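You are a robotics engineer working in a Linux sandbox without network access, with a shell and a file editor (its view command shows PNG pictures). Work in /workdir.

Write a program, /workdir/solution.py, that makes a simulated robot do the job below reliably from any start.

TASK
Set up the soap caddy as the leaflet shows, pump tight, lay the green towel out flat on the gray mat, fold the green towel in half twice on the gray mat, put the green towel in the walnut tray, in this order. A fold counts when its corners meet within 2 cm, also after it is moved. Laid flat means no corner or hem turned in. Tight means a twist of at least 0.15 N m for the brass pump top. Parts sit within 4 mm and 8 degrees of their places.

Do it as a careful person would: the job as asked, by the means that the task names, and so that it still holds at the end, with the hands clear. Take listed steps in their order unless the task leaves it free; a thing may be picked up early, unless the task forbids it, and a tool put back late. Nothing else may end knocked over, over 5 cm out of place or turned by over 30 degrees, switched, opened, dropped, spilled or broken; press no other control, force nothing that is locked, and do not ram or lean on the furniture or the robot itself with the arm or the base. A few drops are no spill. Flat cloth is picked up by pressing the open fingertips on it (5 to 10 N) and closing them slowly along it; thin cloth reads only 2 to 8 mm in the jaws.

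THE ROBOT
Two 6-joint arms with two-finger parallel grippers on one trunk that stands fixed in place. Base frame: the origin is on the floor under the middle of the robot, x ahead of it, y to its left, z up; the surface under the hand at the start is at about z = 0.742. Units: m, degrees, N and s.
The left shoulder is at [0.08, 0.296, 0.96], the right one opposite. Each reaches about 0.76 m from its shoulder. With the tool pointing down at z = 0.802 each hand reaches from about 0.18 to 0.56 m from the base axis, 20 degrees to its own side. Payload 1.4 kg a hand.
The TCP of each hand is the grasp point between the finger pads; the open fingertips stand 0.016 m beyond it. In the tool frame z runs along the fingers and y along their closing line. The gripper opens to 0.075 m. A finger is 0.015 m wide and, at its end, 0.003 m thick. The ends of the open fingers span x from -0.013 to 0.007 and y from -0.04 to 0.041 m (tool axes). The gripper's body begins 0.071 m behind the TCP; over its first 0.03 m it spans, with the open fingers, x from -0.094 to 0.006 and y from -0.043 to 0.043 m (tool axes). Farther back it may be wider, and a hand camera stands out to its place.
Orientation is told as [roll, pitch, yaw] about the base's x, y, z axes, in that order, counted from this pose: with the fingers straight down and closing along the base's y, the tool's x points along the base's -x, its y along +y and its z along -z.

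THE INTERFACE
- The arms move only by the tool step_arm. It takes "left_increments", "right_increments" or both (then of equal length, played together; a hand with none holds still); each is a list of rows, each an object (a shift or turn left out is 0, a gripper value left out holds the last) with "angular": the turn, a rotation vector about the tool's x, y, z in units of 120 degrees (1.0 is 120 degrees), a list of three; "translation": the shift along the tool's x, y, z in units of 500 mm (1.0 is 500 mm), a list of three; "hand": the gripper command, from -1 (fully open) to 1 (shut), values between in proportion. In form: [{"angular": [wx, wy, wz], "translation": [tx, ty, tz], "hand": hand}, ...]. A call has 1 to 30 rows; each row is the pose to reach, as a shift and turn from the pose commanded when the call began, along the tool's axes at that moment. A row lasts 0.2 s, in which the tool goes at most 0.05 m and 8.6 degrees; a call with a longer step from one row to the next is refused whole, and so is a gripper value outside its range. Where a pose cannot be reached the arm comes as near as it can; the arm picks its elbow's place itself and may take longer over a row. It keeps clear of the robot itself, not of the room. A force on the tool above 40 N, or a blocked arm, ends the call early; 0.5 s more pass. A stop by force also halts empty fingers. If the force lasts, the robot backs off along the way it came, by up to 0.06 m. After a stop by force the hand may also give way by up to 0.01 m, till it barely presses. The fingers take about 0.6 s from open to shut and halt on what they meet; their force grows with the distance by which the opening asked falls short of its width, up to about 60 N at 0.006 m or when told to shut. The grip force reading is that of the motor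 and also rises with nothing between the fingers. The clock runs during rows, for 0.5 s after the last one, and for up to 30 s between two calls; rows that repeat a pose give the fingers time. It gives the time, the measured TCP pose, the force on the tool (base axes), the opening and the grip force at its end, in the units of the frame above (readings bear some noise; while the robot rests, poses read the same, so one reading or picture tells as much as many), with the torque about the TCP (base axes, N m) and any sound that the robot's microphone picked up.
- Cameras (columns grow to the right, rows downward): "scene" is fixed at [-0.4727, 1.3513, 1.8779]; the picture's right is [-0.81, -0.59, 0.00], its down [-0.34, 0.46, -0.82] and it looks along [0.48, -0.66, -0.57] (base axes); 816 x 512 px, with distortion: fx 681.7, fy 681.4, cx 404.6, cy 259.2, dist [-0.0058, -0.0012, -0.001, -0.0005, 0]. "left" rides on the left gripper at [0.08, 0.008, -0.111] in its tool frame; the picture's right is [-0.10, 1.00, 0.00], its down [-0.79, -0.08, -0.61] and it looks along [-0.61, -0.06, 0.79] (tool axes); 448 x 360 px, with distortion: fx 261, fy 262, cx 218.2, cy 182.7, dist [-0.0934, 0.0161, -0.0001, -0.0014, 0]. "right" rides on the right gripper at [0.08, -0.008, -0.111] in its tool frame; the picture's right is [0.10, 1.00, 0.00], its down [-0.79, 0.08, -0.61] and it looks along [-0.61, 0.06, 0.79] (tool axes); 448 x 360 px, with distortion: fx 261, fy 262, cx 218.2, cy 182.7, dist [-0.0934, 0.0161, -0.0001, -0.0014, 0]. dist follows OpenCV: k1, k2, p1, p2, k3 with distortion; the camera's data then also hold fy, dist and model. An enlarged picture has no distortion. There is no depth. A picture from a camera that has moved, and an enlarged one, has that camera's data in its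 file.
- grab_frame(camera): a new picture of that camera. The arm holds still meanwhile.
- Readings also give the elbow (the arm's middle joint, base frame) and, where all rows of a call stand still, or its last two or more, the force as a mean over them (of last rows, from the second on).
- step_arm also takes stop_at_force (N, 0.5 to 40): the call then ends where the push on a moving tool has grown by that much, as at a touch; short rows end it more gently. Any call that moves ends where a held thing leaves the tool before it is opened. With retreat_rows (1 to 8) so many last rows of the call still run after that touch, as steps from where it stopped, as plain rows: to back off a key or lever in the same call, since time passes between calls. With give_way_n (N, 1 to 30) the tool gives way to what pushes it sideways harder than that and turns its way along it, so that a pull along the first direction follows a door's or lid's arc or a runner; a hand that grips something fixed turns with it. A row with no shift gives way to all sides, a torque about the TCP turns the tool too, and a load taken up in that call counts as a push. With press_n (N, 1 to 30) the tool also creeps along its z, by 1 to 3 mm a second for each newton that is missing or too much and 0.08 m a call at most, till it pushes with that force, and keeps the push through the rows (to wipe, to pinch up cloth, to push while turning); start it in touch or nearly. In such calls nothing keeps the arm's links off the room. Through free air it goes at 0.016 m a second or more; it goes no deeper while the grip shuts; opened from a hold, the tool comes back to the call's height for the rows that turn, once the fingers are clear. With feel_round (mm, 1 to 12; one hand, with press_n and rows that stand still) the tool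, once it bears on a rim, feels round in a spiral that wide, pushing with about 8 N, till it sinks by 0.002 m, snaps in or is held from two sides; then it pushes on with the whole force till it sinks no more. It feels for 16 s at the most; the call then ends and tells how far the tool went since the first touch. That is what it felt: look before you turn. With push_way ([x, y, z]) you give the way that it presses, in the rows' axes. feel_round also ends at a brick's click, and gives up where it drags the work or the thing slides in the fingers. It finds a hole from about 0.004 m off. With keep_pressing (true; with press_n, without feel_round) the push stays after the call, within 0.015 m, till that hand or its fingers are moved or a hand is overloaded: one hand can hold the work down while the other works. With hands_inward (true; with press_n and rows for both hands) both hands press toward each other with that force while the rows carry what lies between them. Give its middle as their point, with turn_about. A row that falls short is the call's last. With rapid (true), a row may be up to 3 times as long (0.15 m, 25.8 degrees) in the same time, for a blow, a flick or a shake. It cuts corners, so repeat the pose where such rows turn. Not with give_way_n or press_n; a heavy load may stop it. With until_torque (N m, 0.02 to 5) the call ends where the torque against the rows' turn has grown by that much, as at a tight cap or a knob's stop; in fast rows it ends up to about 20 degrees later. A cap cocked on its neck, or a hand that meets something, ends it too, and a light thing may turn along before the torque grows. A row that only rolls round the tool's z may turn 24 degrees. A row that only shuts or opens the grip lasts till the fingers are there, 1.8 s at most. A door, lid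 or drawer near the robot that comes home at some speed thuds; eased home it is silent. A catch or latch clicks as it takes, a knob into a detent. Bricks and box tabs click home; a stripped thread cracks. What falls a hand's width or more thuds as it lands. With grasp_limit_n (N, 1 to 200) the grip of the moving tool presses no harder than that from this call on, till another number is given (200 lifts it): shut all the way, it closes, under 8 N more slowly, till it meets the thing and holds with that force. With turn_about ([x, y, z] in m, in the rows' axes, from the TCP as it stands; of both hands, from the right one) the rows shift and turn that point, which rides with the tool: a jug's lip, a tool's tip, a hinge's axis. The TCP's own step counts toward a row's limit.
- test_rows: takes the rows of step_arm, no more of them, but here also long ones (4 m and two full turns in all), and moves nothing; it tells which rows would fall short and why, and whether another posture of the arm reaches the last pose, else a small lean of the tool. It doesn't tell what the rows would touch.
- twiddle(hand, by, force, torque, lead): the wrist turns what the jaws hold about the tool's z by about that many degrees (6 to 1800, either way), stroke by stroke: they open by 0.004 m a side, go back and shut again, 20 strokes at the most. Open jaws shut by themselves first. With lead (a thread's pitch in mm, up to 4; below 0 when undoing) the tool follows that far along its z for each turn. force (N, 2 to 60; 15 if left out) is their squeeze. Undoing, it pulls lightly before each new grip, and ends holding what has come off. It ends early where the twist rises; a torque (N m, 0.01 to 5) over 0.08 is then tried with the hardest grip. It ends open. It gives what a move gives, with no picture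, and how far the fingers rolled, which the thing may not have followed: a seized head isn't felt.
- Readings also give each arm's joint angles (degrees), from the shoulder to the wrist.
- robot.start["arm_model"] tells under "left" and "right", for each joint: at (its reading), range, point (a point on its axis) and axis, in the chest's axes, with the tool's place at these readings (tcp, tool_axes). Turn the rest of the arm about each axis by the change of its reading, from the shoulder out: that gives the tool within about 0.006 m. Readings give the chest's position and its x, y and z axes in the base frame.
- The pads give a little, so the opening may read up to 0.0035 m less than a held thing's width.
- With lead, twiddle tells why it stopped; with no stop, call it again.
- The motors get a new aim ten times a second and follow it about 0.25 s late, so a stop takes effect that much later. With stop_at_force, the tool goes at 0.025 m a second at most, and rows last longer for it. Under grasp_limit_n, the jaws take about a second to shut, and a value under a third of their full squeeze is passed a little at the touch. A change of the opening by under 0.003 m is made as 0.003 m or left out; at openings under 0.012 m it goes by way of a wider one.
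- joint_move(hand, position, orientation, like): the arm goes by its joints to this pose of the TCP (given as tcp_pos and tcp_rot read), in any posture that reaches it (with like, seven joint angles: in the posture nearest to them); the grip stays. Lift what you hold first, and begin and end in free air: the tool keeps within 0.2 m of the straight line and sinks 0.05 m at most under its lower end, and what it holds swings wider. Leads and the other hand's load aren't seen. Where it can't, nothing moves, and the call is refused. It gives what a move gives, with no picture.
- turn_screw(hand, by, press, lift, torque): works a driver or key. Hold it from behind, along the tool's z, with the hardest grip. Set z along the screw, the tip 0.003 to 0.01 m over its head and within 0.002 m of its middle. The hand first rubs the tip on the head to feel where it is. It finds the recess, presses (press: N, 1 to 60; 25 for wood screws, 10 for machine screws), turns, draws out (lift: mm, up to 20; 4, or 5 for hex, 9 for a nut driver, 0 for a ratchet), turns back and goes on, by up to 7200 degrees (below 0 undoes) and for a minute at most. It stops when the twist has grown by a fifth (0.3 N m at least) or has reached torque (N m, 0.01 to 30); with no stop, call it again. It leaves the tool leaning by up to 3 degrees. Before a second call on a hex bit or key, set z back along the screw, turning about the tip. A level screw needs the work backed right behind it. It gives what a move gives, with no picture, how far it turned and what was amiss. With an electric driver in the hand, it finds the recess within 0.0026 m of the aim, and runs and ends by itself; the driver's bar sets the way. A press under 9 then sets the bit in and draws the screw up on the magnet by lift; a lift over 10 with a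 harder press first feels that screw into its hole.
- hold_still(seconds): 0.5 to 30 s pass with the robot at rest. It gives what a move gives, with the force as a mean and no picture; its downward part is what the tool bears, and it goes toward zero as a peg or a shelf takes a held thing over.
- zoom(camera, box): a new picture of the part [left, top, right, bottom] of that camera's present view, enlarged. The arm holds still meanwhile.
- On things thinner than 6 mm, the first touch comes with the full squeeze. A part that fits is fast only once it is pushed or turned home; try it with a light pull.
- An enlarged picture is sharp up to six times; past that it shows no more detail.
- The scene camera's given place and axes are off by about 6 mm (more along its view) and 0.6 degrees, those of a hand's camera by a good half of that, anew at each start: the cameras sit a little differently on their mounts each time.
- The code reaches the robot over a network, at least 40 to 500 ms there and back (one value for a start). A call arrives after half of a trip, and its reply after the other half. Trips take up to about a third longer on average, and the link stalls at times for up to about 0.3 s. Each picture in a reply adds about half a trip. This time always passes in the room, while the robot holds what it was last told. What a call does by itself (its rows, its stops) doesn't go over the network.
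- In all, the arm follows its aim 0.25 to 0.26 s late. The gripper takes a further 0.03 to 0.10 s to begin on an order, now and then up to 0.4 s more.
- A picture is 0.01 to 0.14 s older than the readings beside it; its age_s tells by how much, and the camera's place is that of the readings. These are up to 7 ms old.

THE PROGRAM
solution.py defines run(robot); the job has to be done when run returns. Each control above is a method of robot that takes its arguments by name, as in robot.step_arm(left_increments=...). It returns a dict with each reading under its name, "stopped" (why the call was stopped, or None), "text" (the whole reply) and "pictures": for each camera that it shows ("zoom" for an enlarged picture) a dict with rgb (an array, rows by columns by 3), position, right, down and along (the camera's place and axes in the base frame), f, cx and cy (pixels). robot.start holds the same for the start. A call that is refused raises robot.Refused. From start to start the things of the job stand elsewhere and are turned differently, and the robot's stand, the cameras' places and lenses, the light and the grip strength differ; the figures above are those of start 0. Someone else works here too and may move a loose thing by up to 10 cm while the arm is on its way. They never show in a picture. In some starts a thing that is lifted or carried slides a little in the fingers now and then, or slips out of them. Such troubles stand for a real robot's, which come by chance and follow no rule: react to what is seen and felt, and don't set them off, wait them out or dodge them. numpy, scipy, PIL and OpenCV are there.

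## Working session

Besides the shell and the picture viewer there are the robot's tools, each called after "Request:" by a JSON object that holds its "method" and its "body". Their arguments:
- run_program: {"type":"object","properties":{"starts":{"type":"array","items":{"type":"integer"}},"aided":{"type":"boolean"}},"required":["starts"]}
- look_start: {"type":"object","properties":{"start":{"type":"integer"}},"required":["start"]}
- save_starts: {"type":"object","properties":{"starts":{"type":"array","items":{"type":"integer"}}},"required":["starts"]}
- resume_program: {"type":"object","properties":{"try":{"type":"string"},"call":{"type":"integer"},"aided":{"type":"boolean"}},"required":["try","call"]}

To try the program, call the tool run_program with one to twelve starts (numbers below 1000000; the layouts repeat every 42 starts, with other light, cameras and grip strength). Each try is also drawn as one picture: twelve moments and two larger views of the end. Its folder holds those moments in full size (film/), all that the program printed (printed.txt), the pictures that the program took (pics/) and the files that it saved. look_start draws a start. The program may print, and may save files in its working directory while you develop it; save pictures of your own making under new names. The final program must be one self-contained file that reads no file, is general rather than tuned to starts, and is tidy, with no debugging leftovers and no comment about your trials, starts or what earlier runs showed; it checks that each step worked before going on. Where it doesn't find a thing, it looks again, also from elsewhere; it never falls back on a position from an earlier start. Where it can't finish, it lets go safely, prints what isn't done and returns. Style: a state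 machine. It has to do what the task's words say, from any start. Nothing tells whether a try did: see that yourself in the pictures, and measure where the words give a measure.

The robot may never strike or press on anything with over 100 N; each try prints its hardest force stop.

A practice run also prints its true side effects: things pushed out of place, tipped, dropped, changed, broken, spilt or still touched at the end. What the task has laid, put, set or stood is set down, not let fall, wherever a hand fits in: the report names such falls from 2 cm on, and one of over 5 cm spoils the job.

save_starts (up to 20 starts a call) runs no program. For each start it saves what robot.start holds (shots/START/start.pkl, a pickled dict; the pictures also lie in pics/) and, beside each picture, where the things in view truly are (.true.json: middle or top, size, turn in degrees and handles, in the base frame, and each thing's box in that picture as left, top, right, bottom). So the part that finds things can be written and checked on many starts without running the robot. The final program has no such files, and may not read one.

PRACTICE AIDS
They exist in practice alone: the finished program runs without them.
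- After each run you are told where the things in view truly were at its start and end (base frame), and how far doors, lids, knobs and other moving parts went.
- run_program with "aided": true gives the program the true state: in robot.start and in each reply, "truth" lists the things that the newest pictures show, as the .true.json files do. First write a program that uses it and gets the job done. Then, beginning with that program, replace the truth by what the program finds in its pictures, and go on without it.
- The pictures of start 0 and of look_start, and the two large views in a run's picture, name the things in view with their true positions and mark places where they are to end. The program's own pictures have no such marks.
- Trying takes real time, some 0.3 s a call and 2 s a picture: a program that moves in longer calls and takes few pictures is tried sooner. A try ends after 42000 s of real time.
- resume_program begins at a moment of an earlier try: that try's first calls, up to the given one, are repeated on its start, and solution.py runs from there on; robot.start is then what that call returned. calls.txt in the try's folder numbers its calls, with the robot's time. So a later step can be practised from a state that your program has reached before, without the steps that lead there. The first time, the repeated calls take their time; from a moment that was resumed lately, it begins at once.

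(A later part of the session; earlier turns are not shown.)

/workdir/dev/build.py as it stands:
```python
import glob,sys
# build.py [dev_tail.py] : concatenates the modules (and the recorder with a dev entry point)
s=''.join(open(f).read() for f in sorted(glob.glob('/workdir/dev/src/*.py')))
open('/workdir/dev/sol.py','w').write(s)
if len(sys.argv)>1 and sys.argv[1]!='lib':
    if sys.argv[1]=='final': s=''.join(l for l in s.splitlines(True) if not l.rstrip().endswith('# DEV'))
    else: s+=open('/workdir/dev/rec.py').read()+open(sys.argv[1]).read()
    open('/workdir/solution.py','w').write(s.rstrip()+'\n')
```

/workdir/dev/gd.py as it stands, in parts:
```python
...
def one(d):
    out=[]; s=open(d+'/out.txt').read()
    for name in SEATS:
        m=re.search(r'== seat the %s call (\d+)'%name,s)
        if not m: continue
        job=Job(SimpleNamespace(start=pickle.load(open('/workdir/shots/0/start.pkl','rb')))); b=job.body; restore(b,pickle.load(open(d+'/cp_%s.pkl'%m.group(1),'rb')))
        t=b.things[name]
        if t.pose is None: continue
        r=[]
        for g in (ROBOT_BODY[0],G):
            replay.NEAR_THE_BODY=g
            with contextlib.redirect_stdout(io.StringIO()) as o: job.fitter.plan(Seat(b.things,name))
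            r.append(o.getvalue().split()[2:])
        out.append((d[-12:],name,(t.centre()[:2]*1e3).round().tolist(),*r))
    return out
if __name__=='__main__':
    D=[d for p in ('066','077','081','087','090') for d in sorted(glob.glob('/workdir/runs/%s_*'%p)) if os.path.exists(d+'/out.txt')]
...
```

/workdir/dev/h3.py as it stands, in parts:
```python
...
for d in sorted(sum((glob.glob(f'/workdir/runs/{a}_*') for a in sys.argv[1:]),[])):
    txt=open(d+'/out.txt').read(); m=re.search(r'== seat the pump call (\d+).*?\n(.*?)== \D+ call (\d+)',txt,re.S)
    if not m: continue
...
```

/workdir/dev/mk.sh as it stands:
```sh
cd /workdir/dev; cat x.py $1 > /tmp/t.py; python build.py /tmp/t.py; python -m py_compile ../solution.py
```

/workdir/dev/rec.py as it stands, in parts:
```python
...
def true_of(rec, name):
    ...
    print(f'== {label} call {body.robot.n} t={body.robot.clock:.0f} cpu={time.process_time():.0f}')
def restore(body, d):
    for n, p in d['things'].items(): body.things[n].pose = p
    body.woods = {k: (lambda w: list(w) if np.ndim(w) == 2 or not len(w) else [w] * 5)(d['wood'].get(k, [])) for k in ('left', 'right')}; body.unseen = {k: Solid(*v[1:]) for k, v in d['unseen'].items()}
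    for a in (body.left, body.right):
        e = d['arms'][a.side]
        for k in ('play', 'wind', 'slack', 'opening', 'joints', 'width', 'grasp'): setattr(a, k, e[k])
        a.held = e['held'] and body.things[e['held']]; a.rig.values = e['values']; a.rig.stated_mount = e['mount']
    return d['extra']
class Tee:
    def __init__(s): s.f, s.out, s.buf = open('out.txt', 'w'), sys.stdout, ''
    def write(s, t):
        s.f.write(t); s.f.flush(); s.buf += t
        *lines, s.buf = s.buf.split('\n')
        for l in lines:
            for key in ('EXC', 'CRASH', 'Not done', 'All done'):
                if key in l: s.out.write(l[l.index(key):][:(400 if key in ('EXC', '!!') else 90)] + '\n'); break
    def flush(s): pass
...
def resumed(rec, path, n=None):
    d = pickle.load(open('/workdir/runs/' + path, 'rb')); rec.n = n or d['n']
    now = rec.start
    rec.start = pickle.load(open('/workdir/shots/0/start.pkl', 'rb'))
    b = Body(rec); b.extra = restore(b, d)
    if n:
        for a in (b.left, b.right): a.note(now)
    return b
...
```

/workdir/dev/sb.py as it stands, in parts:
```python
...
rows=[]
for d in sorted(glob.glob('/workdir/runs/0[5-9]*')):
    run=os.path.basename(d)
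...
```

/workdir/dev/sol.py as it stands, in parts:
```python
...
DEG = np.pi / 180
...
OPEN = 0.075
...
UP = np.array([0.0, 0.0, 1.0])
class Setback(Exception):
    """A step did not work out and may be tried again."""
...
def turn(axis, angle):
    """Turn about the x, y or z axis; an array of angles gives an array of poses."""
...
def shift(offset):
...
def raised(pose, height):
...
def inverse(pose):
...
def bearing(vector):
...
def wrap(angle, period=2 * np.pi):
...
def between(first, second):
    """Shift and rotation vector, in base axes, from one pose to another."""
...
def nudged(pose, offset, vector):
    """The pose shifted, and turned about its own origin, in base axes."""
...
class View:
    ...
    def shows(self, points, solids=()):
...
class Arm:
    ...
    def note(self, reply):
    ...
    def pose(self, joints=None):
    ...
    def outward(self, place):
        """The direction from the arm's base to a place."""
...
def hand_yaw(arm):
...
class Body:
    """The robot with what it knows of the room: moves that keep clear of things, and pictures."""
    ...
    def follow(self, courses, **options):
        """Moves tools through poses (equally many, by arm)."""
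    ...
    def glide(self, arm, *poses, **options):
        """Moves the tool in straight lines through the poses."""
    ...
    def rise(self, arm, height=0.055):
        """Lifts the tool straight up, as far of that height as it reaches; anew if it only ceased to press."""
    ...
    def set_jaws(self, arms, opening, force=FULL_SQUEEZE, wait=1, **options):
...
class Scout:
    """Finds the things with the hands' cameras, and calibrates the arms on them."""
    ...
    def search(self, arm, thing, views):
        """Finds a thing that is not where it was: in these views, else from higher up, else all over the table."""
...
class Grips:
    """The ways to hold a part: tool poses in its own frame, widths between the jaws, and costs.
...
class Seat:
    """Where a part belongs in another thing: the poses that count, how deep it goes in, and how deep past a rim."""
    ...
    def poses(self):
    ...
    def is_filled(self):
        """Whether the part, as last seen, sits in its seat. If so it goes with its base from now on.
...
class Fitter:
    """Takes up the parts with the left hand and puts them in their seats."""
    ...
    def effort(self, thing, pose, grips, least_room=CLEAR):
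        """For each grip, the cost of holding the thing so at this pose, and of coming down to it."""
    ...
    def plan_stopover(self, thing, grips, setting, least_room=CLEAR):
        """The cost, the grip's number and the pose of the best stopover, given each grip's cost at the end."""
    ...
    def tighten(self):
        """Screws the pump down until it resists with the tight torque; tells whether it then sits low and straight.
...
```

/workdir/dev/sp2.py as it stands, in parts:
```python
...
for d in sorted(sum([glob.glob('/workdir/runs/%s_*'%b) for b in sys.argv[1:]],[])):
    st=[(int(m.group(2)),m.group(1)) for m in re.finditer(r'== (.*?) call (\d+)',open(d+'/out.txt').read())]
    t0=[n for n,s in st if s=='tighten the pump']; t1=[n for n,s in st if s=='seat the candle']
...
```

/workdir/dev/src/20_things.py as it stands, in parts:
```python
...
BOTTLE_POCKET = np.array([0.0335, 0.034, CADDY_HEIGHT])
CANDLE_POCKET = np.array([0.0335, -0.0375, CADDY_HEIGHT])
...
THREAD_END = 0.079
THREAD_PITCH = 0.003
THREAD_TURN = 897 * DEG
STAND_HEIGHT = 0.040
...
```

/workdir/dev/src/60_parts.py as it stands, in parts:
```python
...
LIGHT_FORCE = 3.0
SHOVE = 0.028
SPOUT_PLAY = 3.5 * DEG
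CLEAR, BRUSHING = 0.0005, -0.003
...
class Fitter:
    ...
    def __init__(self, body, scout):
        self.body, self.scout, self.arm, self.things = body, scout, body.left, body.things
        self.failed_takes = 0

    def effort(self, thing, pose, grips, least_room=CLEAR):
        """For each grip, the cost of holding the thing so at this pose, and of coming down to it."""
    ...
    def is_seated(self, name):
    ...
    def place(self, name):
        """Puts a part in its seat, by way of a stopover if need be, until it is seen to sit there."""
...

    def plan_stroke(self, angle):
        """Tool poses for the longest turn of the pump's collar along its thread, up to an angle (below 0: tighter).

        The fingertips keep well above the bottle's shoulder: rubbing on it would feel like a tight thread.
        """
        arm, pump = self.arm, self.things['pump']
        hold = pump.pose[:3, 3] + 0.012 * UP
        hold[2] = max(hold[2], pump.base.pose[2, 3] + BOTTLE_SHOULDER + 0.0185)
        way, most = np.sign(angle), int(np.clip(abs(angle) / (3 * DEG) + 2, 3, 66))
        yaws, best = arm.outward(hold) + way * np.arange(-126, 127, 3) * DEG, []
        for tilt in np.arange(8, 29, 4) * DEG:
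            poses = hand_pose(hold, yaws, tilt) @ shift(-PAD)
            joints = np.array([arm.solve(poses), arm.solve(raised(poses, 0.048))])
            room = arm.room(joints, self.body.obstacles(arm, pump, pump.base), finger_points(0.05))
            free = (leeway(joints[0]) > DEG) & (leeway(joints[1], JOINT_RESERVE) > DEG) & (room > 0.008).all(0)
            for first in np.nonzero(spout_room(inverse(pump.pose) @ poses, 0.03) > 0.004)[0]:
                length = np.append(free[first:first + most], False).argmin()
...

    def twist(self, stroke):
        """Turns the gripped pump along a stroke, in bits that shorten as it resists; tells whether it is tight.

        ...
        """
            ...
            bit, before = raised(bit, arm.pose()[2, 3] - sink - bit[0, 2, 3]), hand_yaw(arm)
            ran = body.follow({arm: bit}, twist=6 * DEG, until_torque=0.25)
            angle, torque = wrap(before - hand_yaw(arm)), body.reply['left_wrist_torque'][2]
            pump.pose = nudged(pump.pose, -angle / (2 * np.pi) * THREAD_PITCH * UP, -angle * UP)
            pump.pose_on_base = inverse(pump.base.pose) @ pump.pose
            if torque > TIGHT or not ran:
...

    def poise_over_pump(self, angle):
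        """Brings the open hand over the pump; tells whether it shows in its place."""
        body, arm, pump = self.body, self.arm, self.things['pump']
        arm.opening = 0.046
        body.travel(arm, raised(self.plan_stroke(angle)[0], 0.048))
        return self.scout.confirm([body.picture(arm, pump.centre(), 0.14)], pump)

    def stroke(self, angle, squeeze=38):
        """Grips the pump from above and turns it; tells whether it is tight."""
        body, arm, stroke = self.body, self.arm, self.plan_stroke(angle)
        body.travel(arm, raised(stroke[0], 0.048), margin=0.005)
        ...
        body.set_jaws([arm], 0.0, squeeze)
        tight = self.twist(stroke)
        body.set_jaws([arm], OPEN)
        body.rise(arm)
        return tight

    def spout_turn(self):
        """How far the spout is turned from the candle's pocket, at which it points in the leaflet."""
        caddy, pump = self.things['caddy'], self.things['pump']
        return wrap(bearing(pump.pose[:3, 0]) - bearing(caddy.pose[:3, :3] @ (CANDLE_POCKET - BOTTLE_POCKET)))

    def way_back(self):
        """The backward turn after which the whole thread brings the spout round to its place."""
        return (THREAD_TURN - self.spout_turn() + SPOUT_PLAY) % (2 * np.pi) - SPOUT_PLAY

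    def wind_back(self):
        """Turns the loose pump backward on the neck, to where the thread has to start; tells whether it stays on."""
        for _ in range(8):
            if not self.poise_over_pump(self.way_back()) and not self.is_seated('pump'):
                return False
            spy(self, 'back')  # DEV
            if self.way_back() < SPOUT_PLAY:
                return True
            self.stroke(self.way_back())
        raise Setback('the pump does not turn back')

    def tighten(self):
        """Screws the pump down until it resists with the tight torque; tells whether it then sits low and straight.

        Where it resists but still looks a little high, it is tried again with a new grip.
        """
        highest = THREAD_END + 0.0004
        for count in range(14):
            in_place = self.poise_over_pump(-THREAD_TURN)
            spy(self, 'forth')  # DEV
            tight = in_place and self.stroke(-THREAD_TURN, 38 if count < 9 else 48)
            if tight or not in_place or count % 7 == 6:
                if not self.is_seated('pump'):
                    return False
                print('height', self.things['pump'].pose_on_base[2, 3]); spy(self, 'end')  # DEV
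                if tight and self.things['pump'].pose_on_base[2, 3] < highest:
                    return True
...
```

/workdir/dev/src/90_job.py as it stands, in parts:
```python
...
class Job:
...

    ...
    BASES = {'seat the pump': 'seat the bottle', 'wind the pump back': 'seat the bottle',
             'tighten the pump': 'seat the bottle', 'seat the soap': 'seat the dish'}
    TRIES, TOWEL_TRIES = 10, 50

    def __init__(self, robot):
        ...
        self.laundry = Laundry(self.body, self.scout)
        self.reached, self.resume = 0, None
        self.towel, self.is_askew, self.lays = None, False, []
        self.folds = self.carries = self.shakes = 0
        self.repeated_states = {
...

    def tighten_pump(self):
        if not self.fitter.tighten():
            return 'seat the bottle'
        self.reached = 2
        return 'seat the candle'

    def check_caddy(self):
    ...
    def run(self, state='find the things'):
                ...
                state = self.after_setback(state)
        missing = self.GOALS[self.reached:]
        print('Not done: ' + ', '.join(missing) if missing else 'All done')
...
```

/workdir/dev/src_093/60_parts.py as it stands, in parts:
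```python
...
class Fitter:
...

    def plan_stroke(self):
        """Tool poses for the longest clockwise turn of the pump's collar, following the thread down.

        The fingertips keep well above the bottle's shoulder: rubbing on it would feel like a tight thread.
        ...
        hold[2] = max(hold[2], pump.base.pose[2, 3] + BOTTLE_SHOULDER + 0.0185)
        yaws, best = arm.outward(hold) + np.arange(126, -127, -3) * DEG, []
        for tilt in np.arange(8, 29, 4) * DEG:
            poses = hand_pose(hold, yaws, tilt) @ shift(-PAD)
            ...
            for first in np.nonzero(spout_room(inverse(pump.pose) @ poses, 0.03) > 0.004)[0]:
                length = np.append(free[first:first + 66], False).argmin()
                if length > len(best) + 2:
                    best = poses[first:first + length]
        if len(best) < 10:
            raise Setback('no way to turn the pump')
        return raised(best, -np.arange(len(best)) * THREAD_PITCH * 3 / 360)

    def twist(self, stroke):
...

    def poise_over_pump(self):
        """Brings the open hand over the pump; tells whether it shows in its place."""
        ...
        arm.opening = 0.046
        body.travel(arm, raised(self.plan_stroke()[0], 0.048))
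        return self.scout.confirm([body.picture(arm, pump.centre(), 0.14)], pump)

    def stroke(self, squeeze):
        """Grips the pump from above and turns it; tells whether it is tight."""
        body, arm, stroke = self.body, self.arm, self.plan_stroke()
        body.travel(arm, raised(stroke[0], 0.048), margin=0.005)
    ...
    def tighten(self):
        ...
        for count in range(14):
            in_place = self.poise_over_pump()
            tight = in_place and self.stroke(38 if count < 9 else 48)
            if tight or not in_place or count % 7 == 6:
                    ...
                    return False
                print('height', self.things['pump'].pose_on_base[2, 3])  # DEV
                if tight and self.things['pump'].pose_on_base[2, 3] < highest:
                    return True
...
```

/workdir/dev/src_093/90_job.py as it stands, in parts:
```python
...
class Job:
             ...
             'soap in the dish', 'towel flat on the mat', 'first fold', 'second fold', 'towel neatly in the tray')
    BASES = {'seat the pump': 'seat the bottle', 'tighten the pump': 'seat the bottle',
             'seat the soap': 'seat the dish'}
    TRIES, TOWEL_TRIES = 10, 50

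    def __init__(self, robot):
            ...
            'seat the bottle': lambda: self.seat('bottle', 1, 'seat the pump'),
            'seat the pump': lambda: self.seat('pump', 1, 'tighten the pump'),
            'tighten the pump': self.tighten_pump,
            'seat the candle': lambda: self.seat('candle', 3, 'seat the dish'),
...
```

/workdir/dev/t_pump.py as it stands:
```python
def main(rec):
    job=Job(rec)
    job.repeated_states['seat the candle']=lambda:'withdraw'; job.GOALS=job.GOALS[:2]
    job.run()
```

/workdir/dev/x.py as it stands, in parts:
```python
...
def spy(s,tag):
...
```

```bash
cd /workdir/dev; cp -r src src_096; cp src_093/*.py src/; python build.py lib; grep -n "def attitudes" -A22 src/*.py | cut -d- -f3- ; sed -n 196,206p src/20_things.py; grep -n "def hand_pose" -A8 src/10_geometry.py; cat > sp3.py <<'E'
from sol import *
import pickle,glob,re,sys
from multiprocessing import Pool
np.set_printoptions(precision=1,suppress=True,linewidth=200)
src=open('rec.py').read(); exec(src[src.index('def restore'):src.index('class Tee')])
class R: start=pickle.load(open('/workdir/shots/0/start.pkl','rb'))
def cases():
    C={}
    for d in sorted(glob.glob('/workdir/runs/0[5-9]*')):
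        try: m=re.search(r'== seat the pump call (\d+)',open(d+'/out.txt').read())
        except OSError: continue
        if m and int(d.split('/')[-1][:3])>=57: C[int(d.split('start')[-1])%42]=d+'/cp_%s.pkl'%m.group(1)
    return sorted(C.items())
def load(p):
    b=Body(R); restore(b,pickle.load(open(p,'rb'))); Seat(b.things,'bottle').is_filled(); return b,Fitter(b,Scout(b))
def one(c):
    b,F=load(c[1]); pump=b.things['pump']
    if pump.pose is None: return '%d none'%c[0]
    seat=Seat(b.things,'pump'); G=Grips(pump); taking=G.costs+F.effort(pump,pump.pose,G)
    P=seat.poses(); S=np.array([F.effort(pump,p,G) for p in P])
    goal=shift(P[0,:3,3])@turn('z',87*DEG); s=F.effort(pump,goal,G)
    return '%2d bottle %s up %.1f side %+.0f take %.1f any %.1f | direct %.1f stop %.1f setmin %.1f'%(c[0],(P[0,:2,3]*1e3).round(),pump.pose[2,2],pump.pose[2,1],taking.min(),(taking+S).min(),(taking+s).min(),F.plan_stopover(pump,G,s)[0],(G.costs+s).min())
if __name__=='__main__':
    with Pool(8) as p: print('\n'.join(p.map(one,cases())))
E
OMP_NUM_THREADS=1 python sp3.py
```

```text
src/30_vision.py:435:def attitudes(thing, tumbled):
    """The ways in which a thing may rest, each with the turns about the upright that tell it apart."""
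    flat, quarter = np.eye(4), np.pi / 2
    if thing.name == 'pump':
        return [(turn('y', 101 * DEG) @ turn('z', roll * DEG), np.arange(0, 360, 12)) for roll in (79, 281)]
    half_turn = np.arange(0, 180, 9)
    usual = {'bottle': half_turn[:10], 'stand': half_turn[:10], 'candle': [0],
             'caddy': np.arange(0, 360, 6)}.get(thing.name, half_turn)
    fallen = {'bottle': [turn('y', quarter)], 'candle': [turn('y', quarter)],
              'soap': [turn('y', quarter)], 'dish': [turn('y', quarter), turn('y', np.pi)]}
    return [(flat, usual)] + [(attitude, half_turn) for attitude in fallen.get(thing.name, []) if tumbled]


def seek(views, thing, scenery, area, floor=TABLE, tumbled=False):
    """Looks for a thing that rests on a floor between two corners; gives its pose and the evidence."""
    solids = others(scenery, thing)
    size = np.ptp(thing.points, axis=0)
    heights = {'pump': [0.015], 'bottle': [0.07] + [0.04] * tumbled}.get(thing.name, [0.9 * size[2]])
    width = 0.03 if thing.name == 'pump' else size[:2].mean()
    spots = [spot for height in heights
             for spot in Chart(*area, floor + height, 0.004).patches(views, thing.colour, width, 3, solids)]
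    best, model = (None, 0.0), copy.copy(thing)
    for spot in spots:
        Thing('pump', BRASS,
              [drum(0.015, 0, 0.019), drum(0.0043, 0.019, 0.0345), drum(0.0093, 0.0345, 0.0453, 0.001),
               rod((0, 0, 0.0407), (0.03, 0, 0.0398), 0.0028), rod((0.03, 0, 0.0398), (0.032, 0, 0.0355), 0.0022),
               rod((0, 0, 0), (0, 0, 0.0026 - TUBE_LENGTH), 0.0026)],
              [drum_solid(0.015, 0, 0.019), drum_solid(0.009, 0.019, 0.045),
               box_solid((0.034, 0.006, 0.011), 0.033, 0.017), drum_solid(0.0025, -TUBE_LENGTH, 0)]),
        Thing('tray', WALNUT, [block(TRAY_SIZE, 0.004)], walls(TRAY_SIZE, 0.006)),
        Thing('leaflet', WHITE, [apply(board, block((0.004, 0.42, 0.297), 0.0005))],
              [Solid(board @ shift([0.08, 0, 0.15]), (0.166, 0.422, 0.3))]),
    ]
    return {thing.name: thing for thing in things}
108:def hand_pose(position, yaw=0.0, tilt=0.0, lean=0.0):
109-    """Fingers down, camera facing yaw; tilt swings the fingers that way, lean swings them sideways."""
110-    return shift(position) @ turn('z', yaw) @ turn('y', np.pi - np.asarray(tilt)) @ turn('x', lean)
111-
112-
113-def grid(*axes):
114-    """All combinations of the given values, as one flat array for each axis."""
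115-    return [axis.ravel() for axis in np.meshgrid(*axes, indexing='ij')]
116-
 0 bottle [384. 346.] up -0.2 side +1 take 0.2 any 3.6 | direct inf stop inf setmin 0.1
 1 bottle [386. 395.] up -0.2 side +1 take 0.2 any 2.8 | direct inf stop inf setmin 0.1
 2 bottle [434. 388.] up -0.2 side -1 take 0.6 any 5.0 | direct inf stop inf setmin 0.1
 3 bottle [385. 443.] up 1.0 side +0 take 1.8 any 2.0 | direct 2.2 stop inf setmin 0.1
 4 bottle [432. 444.] up -0.2 side +1 take 1.1 any 2.9 | direct inf stop inf setmin 0.1
 5 bottle [533. 342.] up -0.2 side +1 take 0.1 any 2.4 | direct 3.9 stop 4.2 setmin 0.2
 6 bottle [485. 294.] up -0.2 side +1 take 0.5 any inf | direct inf stop 5.6 setmin 0.2
 7 bottle [432. 396.] up -0.2 side +1 take 0.7 any inf | direct inf stop inf setmin 0.1
 8 bottle [385. 344.] up -0.2 side +1 take 0.2 any 3.6 | direct inf stop inf setmin 0.1
 9 bottle [383. 396.] up -0.2 side +1 take 0.4 any 2.8 | direct inf stop inf setmin 0.1
10 bottle [385. 444.] up -0.2 side +1 take 0.4 any 3.6 | direct inf stop inf setmin 0.1
11 bottle [484. 444.] up -0.2 side +1 take 0.3 any 4.2 | direct inf stop 4.5 setmin 0.1
12 bottle [433. 345.] up -0.2 side +1 take 0.0 any 7.9 | direct inf stop inf setmin 0.1
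13 bottle [384. 344.] up -0.2 side +1 take 0.2 any inf | direct inf stop inf setmin 0.1
14 bottle [533. 344.] up -0.2 side +1 take 0.0 any inf | direct inf stop 2.9 setmin 0.2
15 bottle [535. 346.] up -0.2 side +1 take 2.6 any inf | direct inf stop 6.8 setmin 0.4
16 bottle [383. 345.] up -0.2 side +1 take 0.2 any 2.9 | direct inf stop inf setmin 0.1
17 bottle [382. 445.] up -0.2 side +1 take 0.6 any 2.8 | direct inf stop inf setmin 0.1
18 bottle [433. 244.] up -0.2 side +1 take 0.7 any inf | direct inf stop inf setmin 0.1
19 bottle [383. 494.] up -0.2 side +1 take 3.4 any inf | direct inf stop inf setmin 0.1
20 bottle [432. 346.] up -0.2 side +1 take 0.1 any 3.4 | direct inf stop inf setmin 0.1
21 bottle [534. 345.] up -0.2 side +1 take 0.0 any 2.8 | direct inf stop 4.2 setmin 0.3
22 bottle [483. 296.] up -0.2 side +1 take 3.4 any inf | direct inf stop 8.9 setmin 0.2
23 bottle [435. 342.] up 1.0 side -0 take 1.2 any 1.2 | direct 1.4 stop inf setmin 0.1
24 bottle [483. 293.] up -0.2 side +1 take 0.8 any 3.3 | direct inf stop 6.3 setmin 0.2
25 bottle [434. 444.] up -0.2 side +1 take 0.2 any 9.0 | direct inf stop inf setmin 0.1
26 bottle [433. 345.] up -0.2 side +1 take 2.2 any inf | direct inf stop inf setmin 0.1
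27 bottle [385. 445.] up -0.2 side +1 take 0.2 any 3.5 | direct inf stop inf setmin 0.1
28 bottle [439. 346.] up -0.2 side +1 take 1.0 any 3.1 | direct inf stop inf setmin 0.1
29 bottle [385. 444.] up -0.2 side +1 take 0.2 any 3.0 | direct inf stop inf setmin 0.1
30 bottle [479. 495.] up -0.2 side +1 take 0.9 any inf | direct inf stop 4.4 setmin 0.1
31 bottle [532. 344.] up 1.0 side +0 take 1.2 any 1.4 | direct 1.5 stop inf setmin 0.2
32 bottle [485. 392.] up -0.2 side +1 take 1.0 any inf | direct inf stop 6.3 setmin 0.2
33 bottle [536. 345.] up -0.2 side -1 take inf any inf | direct inf stop inf setmin 0.4
34 bottle [435. 341.] up -0.2 side +1 take 0.2 any 3.0 | direct inf stop inf setmin 0.1
35 bottle [486. 294.] up -0.2 side +1 take 0.2 any 6.9 | direct inf stop 5.1 setmin 0.2
36 bottle [485. 394.] up -0.2 side +1 take 3.0 any inf | direct inf stop 9.4 setmin 0.1
37 bottle [383. 293.] up -0.2 side +1 take 2.3 any inf | direct inf stop inf setmin 0.1
38 bottle [533. 345.] up -0.2 side +1 take 0.1 any inf | direct inf stop 4.1 setmin 0.2
39 bottle [382. 494.] up -0.2 side +1 take 2.1 any inf | direct inf stop inf setmin 0.1
40 bottle [434. 294.] up -0.2 side +1 take 0.3 any 9.7 | direct inf stop inf setmin 0.1
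41 bottle [532. 345.] up -0.2 side +1 take 0.1 any 3.0 | direct inf stop 2.6 setmin 0.2
```

```bash
cd /workdir/dev; python lg.py 096_start505 112 123 left | cut -c1-170; ls ../runs/096_start505/cp_* | head -30 | xargs -n1 basename | sort -t_ -k2 -n | head -6 | tr '\n' ' '; grep -a "^==" ../runs/096_start505/out.txt | head -5
```

```text
113 6 h-1.00 {} [384.9 408.6 929.2] [ 2.3 -6.5 88.7] F [7.8 3.3 2.1] T [-0.04, 0.01, -0.01] 0.0746 
116 12 h-0.23 {} [383.  390.2 902.5] [ 1.7 -5.8 -3.8] F [1.7 0.1 0.8] T [0.05, 0.08, 0.09] 0.0454 
118 1 h-0.23 {} [382.  391.3 900.4] [ 1.4 -5.9 -3.9] F [1.9 0.  2.2] T [0.01, 0.06, 0.05] 0.0454 
119 5 h-0.23 {} [383.1 396.  854.9] [ 2.2 -5.8 -3.6] F [0.8 0.3 2.4] T [-0.05, 0.07, -0.05] 0.0454 
120 1 h-0.23 {} [381.  392.8 852.1] [ 1.4 -5.7 -3.4] F [2.3 0.3 1.2] T [0.05, 0.01, 0.0] 0.0454 
121 1 h-0.23 {} [381.8 392.9 853.9] [ 1.5 -5.6 -3.3] F [-3.9 -1.3 -0.9] T [-0.02, -0.03, 0.0] 0.0454 
122 2 h1.00 {'grasp_limit_n': 38} [383.8 393.6 855.8] [ 1.6 -5.9 -3.6] F [0.  0.5 0.4] T [0.02, 0.0, 0.0] 0.0288 
123 4 h1.00 {'until_torque': 0.25} [384.  394.1 855.6] [ 2.2 -6.4  1.8] F [ 0.3 -0.1  0.1] T [0.04, -0.02, 0.04] 0.0285 stopped in row 4 (left hand): 
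cp_0.pkl cp_35.pkl cp_76.pkl cp_115.pkl cp_197.pkl cp_203.pkl == find the things call 0 t=0 cpu=0
== seat the bottle call 35 t=58 cpu=30
== seat the pump call 76 t=144 cpu=32
== wind the pump back call 115 t=202 cpu=36
== set down call 197 t=338 cpu=38
```

```bash
cd /workdir/dev; cat > t_lift.py <<'E'
def main(rec):
    b=resumed(rec,'096_start505/cp_115.pkl',122); arm=b.left; arm.opening=0.0
    def say(tag):
        r=rec.grab_frame(camera='left'); p,q=true_of(rec,'pump'),true_of(rec,'bottle')
        sys.stdout.out.write('%s z %.1f F %.1f pump %.0f %.0f t%s bottle %.0f %.0f t%s\n'%(tag,arm.pose()[2,3]*1e3,b.reply['left_contact_force'][2],p['foot_top_z'][0]*1e3,p['yaw'],p['tilt'],q['foot_top_z'][0]*1e3,q['yaw'],q['tilt']))
    home=arm.pose(); say('start')
    for h in (.003,.006,.010):
        b.glide(arm,raised(home,h),pace=.002); say('up')
    b.follow({arm:[nudged(raised(home,.010),0*UP,a*DEG*UP) for a in range(0,13,3)]},twist=3*DEG,until_torque=.08); say('back')
    b.glide(arm,raised(home,.010),pace=.002); b.glide(arm,raised(home,-.001),pace=.002); say('down')
E
sh mk.sh t_lift.py
```

```text
(no output)
```

Request:
{"method": "resume_program", "body": {"try": "096_start505", "call": 122, "aided": true}}

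```text
start 505: the program ran to its end; ended at 234 s after 12 calls; force stops 0; side effects: soap pump is still touched; picture: runs/097_start505/film.png
truly, at the start (base frame, m): square soap bottle middle [0.24, 0.562, 0.785], turned -21.0 degrees; votive candle middle [0.496, 0.535, 0.765], turned 24.0 degrees; soap dish middle [0.223, 0.466, 0.749], turned -1.0 degrees; guest soap middle [0.225, 0.319, 0.751], turned -9.0 degrees; brass pump top middle [0.388, 0.576, 0.755], turned 40.0 degrees; green towel middle [0.541, -0.3, 0.759], its own corners [[0.568, -0.215, 0.743], [0.485, -0.288, 0.743], [0.476, -0.343, 0.78], [0.636, -0.223, 0.743]], 33% lying open; gray mat top [0.355, 0.055, 0.742], turned -90.0 degrees; walnut tray top [0.27, -0.325, 0.746], turned -97.0 degrees; pump stand middle [0.399, 0.483, 0.76], turned -90.0 degrees; marble soap caddy middle [0.35, 0.36, 0.751], turned -90.0 degrees; walnut tray middle [0.27, -0.325, 0.751], turned -97.0 degrees
truly, at the end (base frame, m): square soap bottle middle [0.383, 0.394, 0.793], turned -91.0 degrees; votive candle middle [0.496, 0.535, 0.765], turned 24.0 degrees; soap dish middle [0.223, 0.466, 0.749], turned -1.0 degrees; guest soap middle [0.225, 0.319, 0.751], turned -9.0 degrees; brass pump top middle [0.391, 0.397, 0.839], turned 14.0 degrees; green towel middle [0.541, -0.3, 0.759], its own corners [[0.568, -0.215, 0.743], [0.485, -0.288, 0.743], [0.476, -0.343, 0.78], [0.636, -0.223, 0.743]], 33% lying open; gray mat top [0.355, 0.055, 0.742], turned -90.0 degrees; walnut tray top [0.27, -0.325, 0.746], turned -97.0 degrees; marble soap caddy middle [0.35, 0.36, 0.751], turned -90.0 degrees; pump stand middle [0.399, 0.483, 0.76], turned -90.0 degrees; walnut tray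 middle [0.27, -0.325, 0.751], turned -97.0 degrees; soap caddy leaflet middle [0.659, 0.269, 0.873], turned -82.0 degrees
start z 856.8 F 1.4 pump 798 14 t0 bottle 748 -90 t0
up z 859.1 F -3.4 pump 800 14 t0 bottle 750 -90 t0
up z 859.2 F -4.1 pump 800 14 t0 bottle 750 -90 t0
up z 863.8 F -4.1 pump 804 14 t0 bottle 754 -90 t0
back z 865.9 F -1.3 pump 806 18 t0 bottle 757 -89 t0
down z 856.7 F 1.8 pump 798 14 t0 bottle 748 -91 t0
```

```bash
cd /workdir/dev; cat > t_lift.py <<'E'
def main(rec):
    b=resumed(rec,'096_start505/cp_115.pkl',122); arm=b.left; arm.opening=0.0
    def say(tag):
        r=rec.grab_frame(camera='left'); p,q=true_of(rec,'pump'),true_of(rec,'bottle')
        sys.stdout.out.write('%s z %.1f yaw %.0f F %.1f pump %.0f %.0f t%s bottle %.0f %.0f t%s %s\n'%(tag,arm.pose()[2,3]*1e3,hand_yaw(arm)/DEG,b.reply['left_contact_force'][2],p['foot_top_z'][0]*1e3,p['yaw'],p['tilt'],q['foot_top_z'][0]*1e3,q['yaw'],q['tilt'],(b.reply['stopped'] or '')[:120]))
    home=arm.pose(); say('start')
    def turn_to(a0,a1):
        b.follow({arm:[nudged(raised(home,a*.003/360),0*UP,a*DEG*UP) for a in np.linspace(a0,a1,int(abs(a1-a0)/3)+1)]},twist=5*DEG,until_torque=.2); say('to %d'%a1)
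    turn_to(0,-90); turn_to(-90,-10); turn_to(-10,10); turn_to(10,25)
    b.glide(arm,raised(arm.pose(),.007),pace=.002); say('up')
    b.glide(arm,raised(arm.pose(),home[2,3]-arm.pose()[2,3]-.001),pace=.002); say('down')
    for by,lead in ((-200,3),(400,-3)) if 0 else ((200,3),(-400,-3)):
        b.reply=rec.twiddle(hand='left',by=by,lead=lead); arm.note(b.reply); say('twiddle')
        sys.stdout.out.write(' | '.join(l for l in b.reply['text'].split('\n') if not l.startswith(('left_','right_','chest','clock')) and 'allow' not in l)[:300]+'\n')
E
sh mk.sh t_lift.py
```

```text
(no output)
```

Request:
{"method": "resume_program", "body": {"try": "096_start505", "call": 122, "aided": true}}

```text
start 505: the program ran to its end; ended at 315 s after 17 calls; force stops 0; side effects: soap pump is still touched; picture: runs/098_start505/film.png
truly, at the start (base frame, m): square soap bottle middle [0.24, 0.562, 0.785], turned -21.0 degrees; votive candle middle [0.496, 0.535, 0.765], turned 24.0 degrees; soap dish middle [0.223, 0.466, 0.749], turned -1.0 degrees; guest soap middle [0.225, 0.319, 0.751], turned -9.0 degrees; brass pump top middle [0.388, 0.576, 0.755], turned 40.0 degrees; green towel middle [0.541, -0.3, 0.759], its own corners [[0.568, -0.215, 0.743], [0.485, -0.288, 0.743], [0.476, -0.343, 0.78], [0.636, -0.223, 0.743]], 33% lying open; gray mat top [0.355, 0.055, 0.742], turned -90.0 degrees; walnut tray top [0.27, -0.325, 0.746], turned -97.0 degrees; pump stand middle [0.399, 0.483, 0.76], turned -90.0 degrees; marble soap caddy middle [0.35, 0.36, 0.751], turned -90.0 degrees; walnut tray middle [0.27, -0.325, 0.751], turned -97.0 degrees
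truly, at the end (base frame, m): square soap bottle middle [0.383, 0.393, 0.794], turned -90.0 degrees; votive candle middle [0.496, 0.535, 0.765], turned 24.0 degrees; soap dish middle [0.223, 0.466, 0.749], turned -1.0 degrees; guest soap middle [0.225, 0.319, 0.751], turned -9.0 degrees; brass pump top middle [0.376, 0.399, 0.839], turned 133.0 degrees; green towel middle [0.541, -0.3, 0.759], its own corners [[0.568, -0.215, 0.743], [0.485, -0.288, 0.743], [0.476, -0.343, 0.78], [0.636, -0.223, 0.743]], 33% lying open; gray mat top [0.355, 0.055, 0.742], turned -90.0 degrees; walnut tray top [0.27, -0.325, 0.746], turned -97.0 degrees; marble soap caddy middle [0.35, 0.36, 0.751], turned -90.0 degrees; pump stand middle [0.399, 0.483, 0.76], turned -90.0 degrees; walnut tray middle [0.27, -0.325, 0.751], turned -97.0 degrees; soap caddy leaflet middle [0.659, 0.269, 0.873], turned -82.0 degrees
start z 856.8 yaw -2 F 1.4 pump 798 14 t0 bottle 748 -90 t0 
to -90 z 856.1 yaw -92 F 0.4 pump 797 -76 t0 bottle 748 -91 t0 
to -10 z 856.6 yaw -13 F 1.2 pump 798 3 t0 bottle 748 -89 t0 
to 10 z 856.8 yaw 8 F 1.7 pump 798 24 t0 bottle 748 -89 t0 
to 25 z 856.9 yaw 23 F 1.4 pump 798 39 t0 bottle 748 -89 t0 
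up z 860.6 yaw 24 F -2.9 pump 801 40 t0 bottle 748 -89 t0 
down z 860.7 yaw 24 F 5.0 pump 802 40 t1 bottle 748 -89 t0 
twiddle z 855.6 yaw -110 F 1.0 pump 798 -87 t1 bottle 748 -91 t1 the arm has no room for the strokes
fingers rolled: 113.0 | strokes: 5 | stopped: the arm has no room for the strokes
twiddle z 854.6 yaw -219 F 1.4 pump 798 133 t1 bottle 748 -90 t1 the arm has no room for the strokes
fingers rolled: -244.0 | strokes: 5 | stopped: the arm has no room for the strokes
```

```bash
cd /workdir/dev; cat > t_lift.py <<'E'
def main(rec):
    b=resumed(rec,'096_start505/cp_115.pkl',122); arm=b.left; arm.opening=0.0
    def say(tag):
        r=rec.grab_frame(camera='left'); p,q=true_of(rec,'pump'),true_of(rec,'bottle')
        sys.stdout.out.write('%s z %.1f yaw %.0f F %.1f T %.2f pump %.0f %.0f t%s bottle %.0f %.0f %s\n'%(tag,arm.pose()[2,3]*1e3,hand_yaw(arm)/DEG,b.reply['left_contact_force'][2],b.reply['left_wrist_torque'][2],p['foot_top_z'][0]*1e3,p['yaw'],p['tilt'],q['foot_top_z'][0]*1e3,q['yaw'],(b.reply['stopped'] or '')[:60]))
    home=arm.pose(); say('start')
    def turn_to(a1):
        a0=between(home,arm.pose())[1][2]/DEG
        ok=b.follow({arm:[nudged(raised(home,min(a,0)*.003/360),0*UP,a*DEG*UP) for a in np.linspace(a0,a1,int(abs(a1-a0)/3)+2)]},twist=5*DEG,until_torque=.2); say('to %d'%a1); return ok
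    for f in (20,35,50,70,90):
        turn_to(-f); turn_to(-8)
        if turn_to(25): break
    b.set_jaws([arm],.046); rec.hold_still(seconds=10); say('open'); b.set_jaws([arm],0.,38); say('shut')
    turn_to(32); turn_to(73)
    b.set_jaws([arm],OPEN); b.rise(arm); say('left')
    for n in ('bottle','pump'): Seat(b.things,n).is_filled()
    pump=b.things['pump']; pump.pose=shift(pump.pose[:3,3])@turn('z',true_of(rec,'pump')['yaw']*DEG); pump.pose_on_base=inverse(pump.base.pose)@pump.pose
    F=Fitter(b,Scout(b)); st=F.stroke
    F.stroke=lambda q:(st(q),say('stroke'))[0]
    print('EXC',F.tighten())
E
sh mk.sh t_lift.py
```

```text
(no output)
```

Request:
{"method": "resume_program", "body": {"try": "096_start505", "call": 122, "aided": true}}

```text
start 505: the program ran to its end; ended at 423 s after 113 calls; force stops 0; side effects: none; picture: runs/099_start505/film.png
truly, at the start (base frame, m): square soap bottle middle [0.24, 0.562, 0.785], turned -21.0 degrees; votive candle middle [0.496, 0.535, 0.765], turned 24.0 degrees; soap dish middle [0.223, 0.466, 0.749], turned -1.0 degrees; guest soap middle [0.225, 0.319, 0.751], turned -9.0 degrees; brass pump top middle [0.388, 0.576, 0.755], turned 40.0 degrees; green towel middle [0.541, -0.3, 0.759], its own corners [[0.568, -0.215, 0.743], [0.485, -0.288, 0.743], [0.476, -0.343, 0.78], [0.636, -0.223, 0.743]], 33% lying open; gray mat top [0.355, 0.055, 0.742], turned -90.0 degrees; walnut tray top [0.27, -0.325, 0.746], turned -97.0 degrees; pump stand middle [0.399, 0.483, 0.76], turned -90.0 degrees; marble soap caddy middle [0.35, 0.36, 0.751], turned -90.0 degrees; walnut tray middle [0.27, -0.325, 0.751], turned -97.0 degrees
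truly, at the end (base frame, m): square soap bottle middle [0.383, 0.394, 0.793], turned -91.0 degrees; votive candle middle [0.496, 0.535, 0.765], turned 24.0 degrees; soap dish middle [0.223, 0.466, 0.749], turned -1.0 degrees; guest soap middle [0.225, 0.319, 0.751], turned -9.0 degrees; brass pump top middle [0.382, 0.385, 0.831], turned -98.0 degrees; green towel middle [0.541, -0.3, 0.759], its own corners [[0.568, -0.215, 0.743], [0.485, -0.288, 0.743], [0.476, -0.343, 0.78], [0.636, -0.223, 0.743]], 33% lying open; gray mat top [0.355, 0.055, 0.742], turned -90.0 degrees; walnut tray top [0.27, -0.325, 0.746], turned -97.0 degrees; marble soap caddy middle [0.35, 0.36, 0.751], turned -90.0 degrees; pump stand middle [0.399, 0.483, 0.76], turned -90.0 degrees; walnut tray middle [0.27, -0.325, 0.751], turned -97.0 degrees; soap caddy leaflet middle [0.659, 0.269, 0.873], turned -82.0 degrees
start z 856.8 yaw -2 F 1.4 T -0.02 pump 798 14 t0 bottle 748 -90 
to -20 z 856.8 yaw -22 F 1.2 T 0.10 pump 798 -5 t1 bottle 748 -91 
to -8 z 856.5 yaw -11 F 1.4 T -0.10 pump 798 5 t0 bottle 748 -90 
to 25 z 856.8 yaw 23 F 1.0 T -0.07 pump 798 39 t0 bottle 748 -90 
open z 855.9 yaw 23 F 1.2 T -0.04 pump 798 39 t0 bottle 748 -90 
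shut z 856.1 yaw 23 F 0.2 T -0.03 pump 798 39 t0 bottle 748 -90 
to 32 z 856.4 yaw 30 F 0.2 T -0.06 pump 798 46 t0 bottle 748 -90 
to 73 z 856.4 yaw 71 F 0.0 T -0.08 pump 798 87 t1 bottle 748 -90 
left z 910.4 yaw 71 F -3.2 T -0.04 pump 798 87 t0 bottle 748 -90 
stroke z 903.3 yaw -96 F -3.0 T -0.01 pump 796 -108 t0 bottle 748 -91 
stroke z 899.8 yaw -92 F -3.3 T 0.04 pump 795 57 t0 bottle 748 -91 
stroke z 901.4 yaw -101 F -1.8 T 0.04 pump 793 -114 t0 bottle 748 -91 
stroke z 900.4 yaw -98 F -1.9 T 0.04 pump 792 51 t0 bottle 748 -91 
stroke z 902.5 yaw -87 F -3.7 T -0.03 pump 790 -98 t0 bottle 748 -91 
EXC True
```

```bash
cd /workdir/dev; python - <<'E'
p='src/60_parts.py'; s=open(p).read()
def rep(a,b):
    global s
    assert s.count(a)==1,(a,s.count(a)); s=s.replace(a,b)
rep('''    def plan_stroke(self):
        """Tool poses for the longest clockwise turn of the pump's collar, following the thread down.
''','''    def plan_stroke(self, angle):
        """Tool poses for the longest turn of the pump's collar along its thread, up to an angle (below 0: tighter).
''')
rep('''        yaws, best = arm.outward(hold) + np.arange(126, -127, -3) * DEG, []
''','''        count = int(abs(angle) / (3 * DEG)) + 2
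        step = np.copysign(max(abs(angle) / count, DEG), angle)
        yaws, best = arm.outward(hold) + np.sign(step) * np.arange(-126 * DEG, 127 * DEG, abs(step)), []
''')
rep('free[first:first + 66]','free[first:first + min(count + 1, 66)]')
rep('''        if len(best) < 10:
            raise Setback('no way to turn the pump')
        return raised(best, -np.arange(len(best)) * THREAD_PITCH * 3 / 360)
''','''        if len(best) < min(count - 1, 10):
            raise Setback('no way to turn the pump')
        return raised(best, np.arange(len(best)) * step * THREAD_SLOPE)
''')
rep('''in bits that shorten as it resists; tells whether it is tight.''','''in bits that shorten as it tightens; tells whether it resists.''')
rep('''            ran = body.follow({arm: bit}, twist=6 * DEG, until_torque=0.25)
''','''            ran = body.follow({arm: bit}, twist=6 * DEG, until_torque=most_torque)
''')
rep('def twist(self, stroke):','def twist(self, stroke, most_torque):')
rep('''            pump.pose = nudged(pump.pose, -angle / (2 * np.pi) * THREAD_PITCH * UP, -angle * UP)
''','''            gain = max(angle, -self.screwed)
            self.screwed += gain
            pump.pose = nudged(pump.pose, -gain * THREAD_SLOPE * UP, -angle * UP)
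''')
rep('''        self.failed_takes = 0

    def effort''','''        self.failed_takes, self.screwed = 0, 0.0

    def effort''')
rep('def poise_over_pump(self):','def poise_over_pump(self, angle):')
rep('Brings the open hand over the pump; tells','Brings the open hand over the pump for a turn; tells')
rep('raised(self.plan_stroke()[0], 0.048)','raised(self.plan_stroke(angle)[0], 0.048)')
rep('''def stroke(self, squeeze):
        """Grips the pump from above and turns it; tells whether it is tight."""''','''def stroke(self, angle, squeeze=38):
        """Grips the pump from above and turns it as much of an angle as the wrist can; tells whether it resists."""''')
rep('self.arm, self.plan_stroke()','self.arm, self.plan_stroke(angle)')
rep('''        tight = self.twist(stroke)
        body.set_jaws([arm], OPEN)
        body.rise(arm)
        return tight
''','''        is_loosening = angle > 0 and self.screwed > THREAD_TURN - np.pi / 2
        resists = self.twist(stroke, 0.4 if is_loosening else 0.25)
        body.set_jaws([arm], OPEN)
        body.rise(arm)
        return resists
''')
rep('''self.poise_over_pump()
            tight = in_place and self.stroke(38 if''','''self.poise_over_pump(-THREAD_TURN)
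            spy(self, 'forth')  # DEV
            tight = in_place and self.stroke(-THREAD_TURN, 38 if''')
rep('''    def tighten(self):
''','''    def spout_turn(self):
        """How far the spout is turned from the candle's pocket, at which it points in the leaflet."""
        caddy, pump = self.things['caddy'], self.things['pump']
        return wrap(bearing(pump.pose[:3, 0]) - bearing(caddy.pose[:3, :3] @ (CANDLE_POCKET - BOTTLE_POCKET)))

    def way_back(self):
        """The turn back off the thread, to where the whole thread will bring the spout round to its place."""
        least = self.screwed + 10 * DEG if self.screwed else -2 * SPOUT_PLAY
        return (THREAD_TURN - self.spout_turn() - least) % (2 * np.pi) + least

    def is_ready_to_turn(self, angle):
        return self.poise_over_pump(angle) or self.is_seated('pump')

    def start_thread(self):
        """Screws the pump on a little, as only then will it turn back; tells whether it sits on the bottle."""
        if not self.is_ready_to_turn(-FIRST_TURN):
            return False
        spy(self, 'start')  # DEV
        self.stroke(-FIRST_TURN)
        return True

    def wind_back(self):
        """Turns the pump back to where its thread has to begin, unless it resists; tells whether it stays on."""
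        for _ in range(12):
            if not self.is_ready_to_turn(self.way_back()):
                return False
            spy(self, 'back')  # DEV
            if self.way_back() < SPOUT_PLAY or self.stroke(self.way_back()):
                break
        return True

    def tighten(self):
''')
rep("""                print('height', self.things['pump'].pose_on_base[2, 3])  # DEV
""","""                print('height', self.things['pump'].pose_on_base[2, 3]); spy(self, 'end')  # DEV
""")
rep('SHOVE = 0.028\n','FIRST_TURN, SPOUT_PLAY, SPOUT_LIMIT = 33 * DEG, 2 * DEG, 6.5 * DEG\nSHOVE = 0.028\n')
open(p,'w').write(s)
p='src/20_things.py'; s=open(p).read()
rep('THREAD_PITCH = 0.003\n','THREAD_SLOPE = 0.003 / (360 * DEG)\nTHREAD_TURN = 903 * DEG\n')
open(p,'w').write(s)
p='src/90_job.py'; s=open(p).read()
rep("""lambda: self.seat('pump', 1, 'tighten the pump'),
""","""self.seat_pump,
            'start the thread': self.start_thread,
            'wind the pump back': self.wind_pump_back,
""")
rep("""    BASES = {'seat the pump': 'seat the bottle', 'tighten the pump': 'seat the bottle',
             'seat the soap': 'seat the dish'}
    TRIES, TOWEL_TRIES = 10, 50""","""    BASES = {'seat the pump': 'seat the bottle', 'start the thread': 'seat the bottle',
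             'tighten the pump': 'seat the bottle', 'seat the soap': 'seat the dish'}
    TRIES, TOWEL_TRIES, SPOUT_TRIES = 10, 50, 3""")
rep("self.reached, self.resume = 0, None","self.reached, self.resume, self.is_spout_off = 0, None, False")
rep("self.folds = self.carries = self.shakes = 0","self.windings = self.folds = self.carries = self.shakes = 0")
rep('''    def tighten_pump(self):
        if not self.fitter.tighten():
            return 'seat the bottle'
        self.reached = 2
        return 'seat the candle'
''','''    def seat_pump(self):
        return self.seat('pump', 1, 'tighten the pump' if self.fitter.screwed else 'start the thread')

    def start_thread(self):
        return 'wind the pump back' if self.fitter.start_thread() else 'seat the bottle'

    def wind_pump_back(self):
        self.reached = 1
        self.windings += 1
        return 'tighten the pump' if self.fitter.wind_back() else 'seat the bottle'

    def tighten_pump(self):
        """Tightens the pump; it is screwed on anew if its spout does not end as the leaflet shows."""
        if not self.fitter.tighten():
            return 'seat the bottle'
        self.reached, self.is_spout_off = 2, abs(self.fitter.spout_turn()) > SPOUT_LIMIT
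        return 'wind the pump back' if self.is_spout_off and self.windings < self.SPOUT_TRIES else 'seat the candle'
''')
rep("""             'tighten the pump': 'seat the bottle', 'seat the soap'""","""             'wind the pump back': 'seat the bottle', 'tighten the pump': 'seat the bottle',
             'seat the soap'""")
rep("missing = self.GOALS[self.reached:]","missing = ('spout toward the candle',) * bool(self.is_spout_off) + self.GOALS[self.reached:]")
open(p,'w').write(s)
E
grep -n THREAD_PITCH src/*; sh mk.sh t_pump.py
```

```text
(no output)
```

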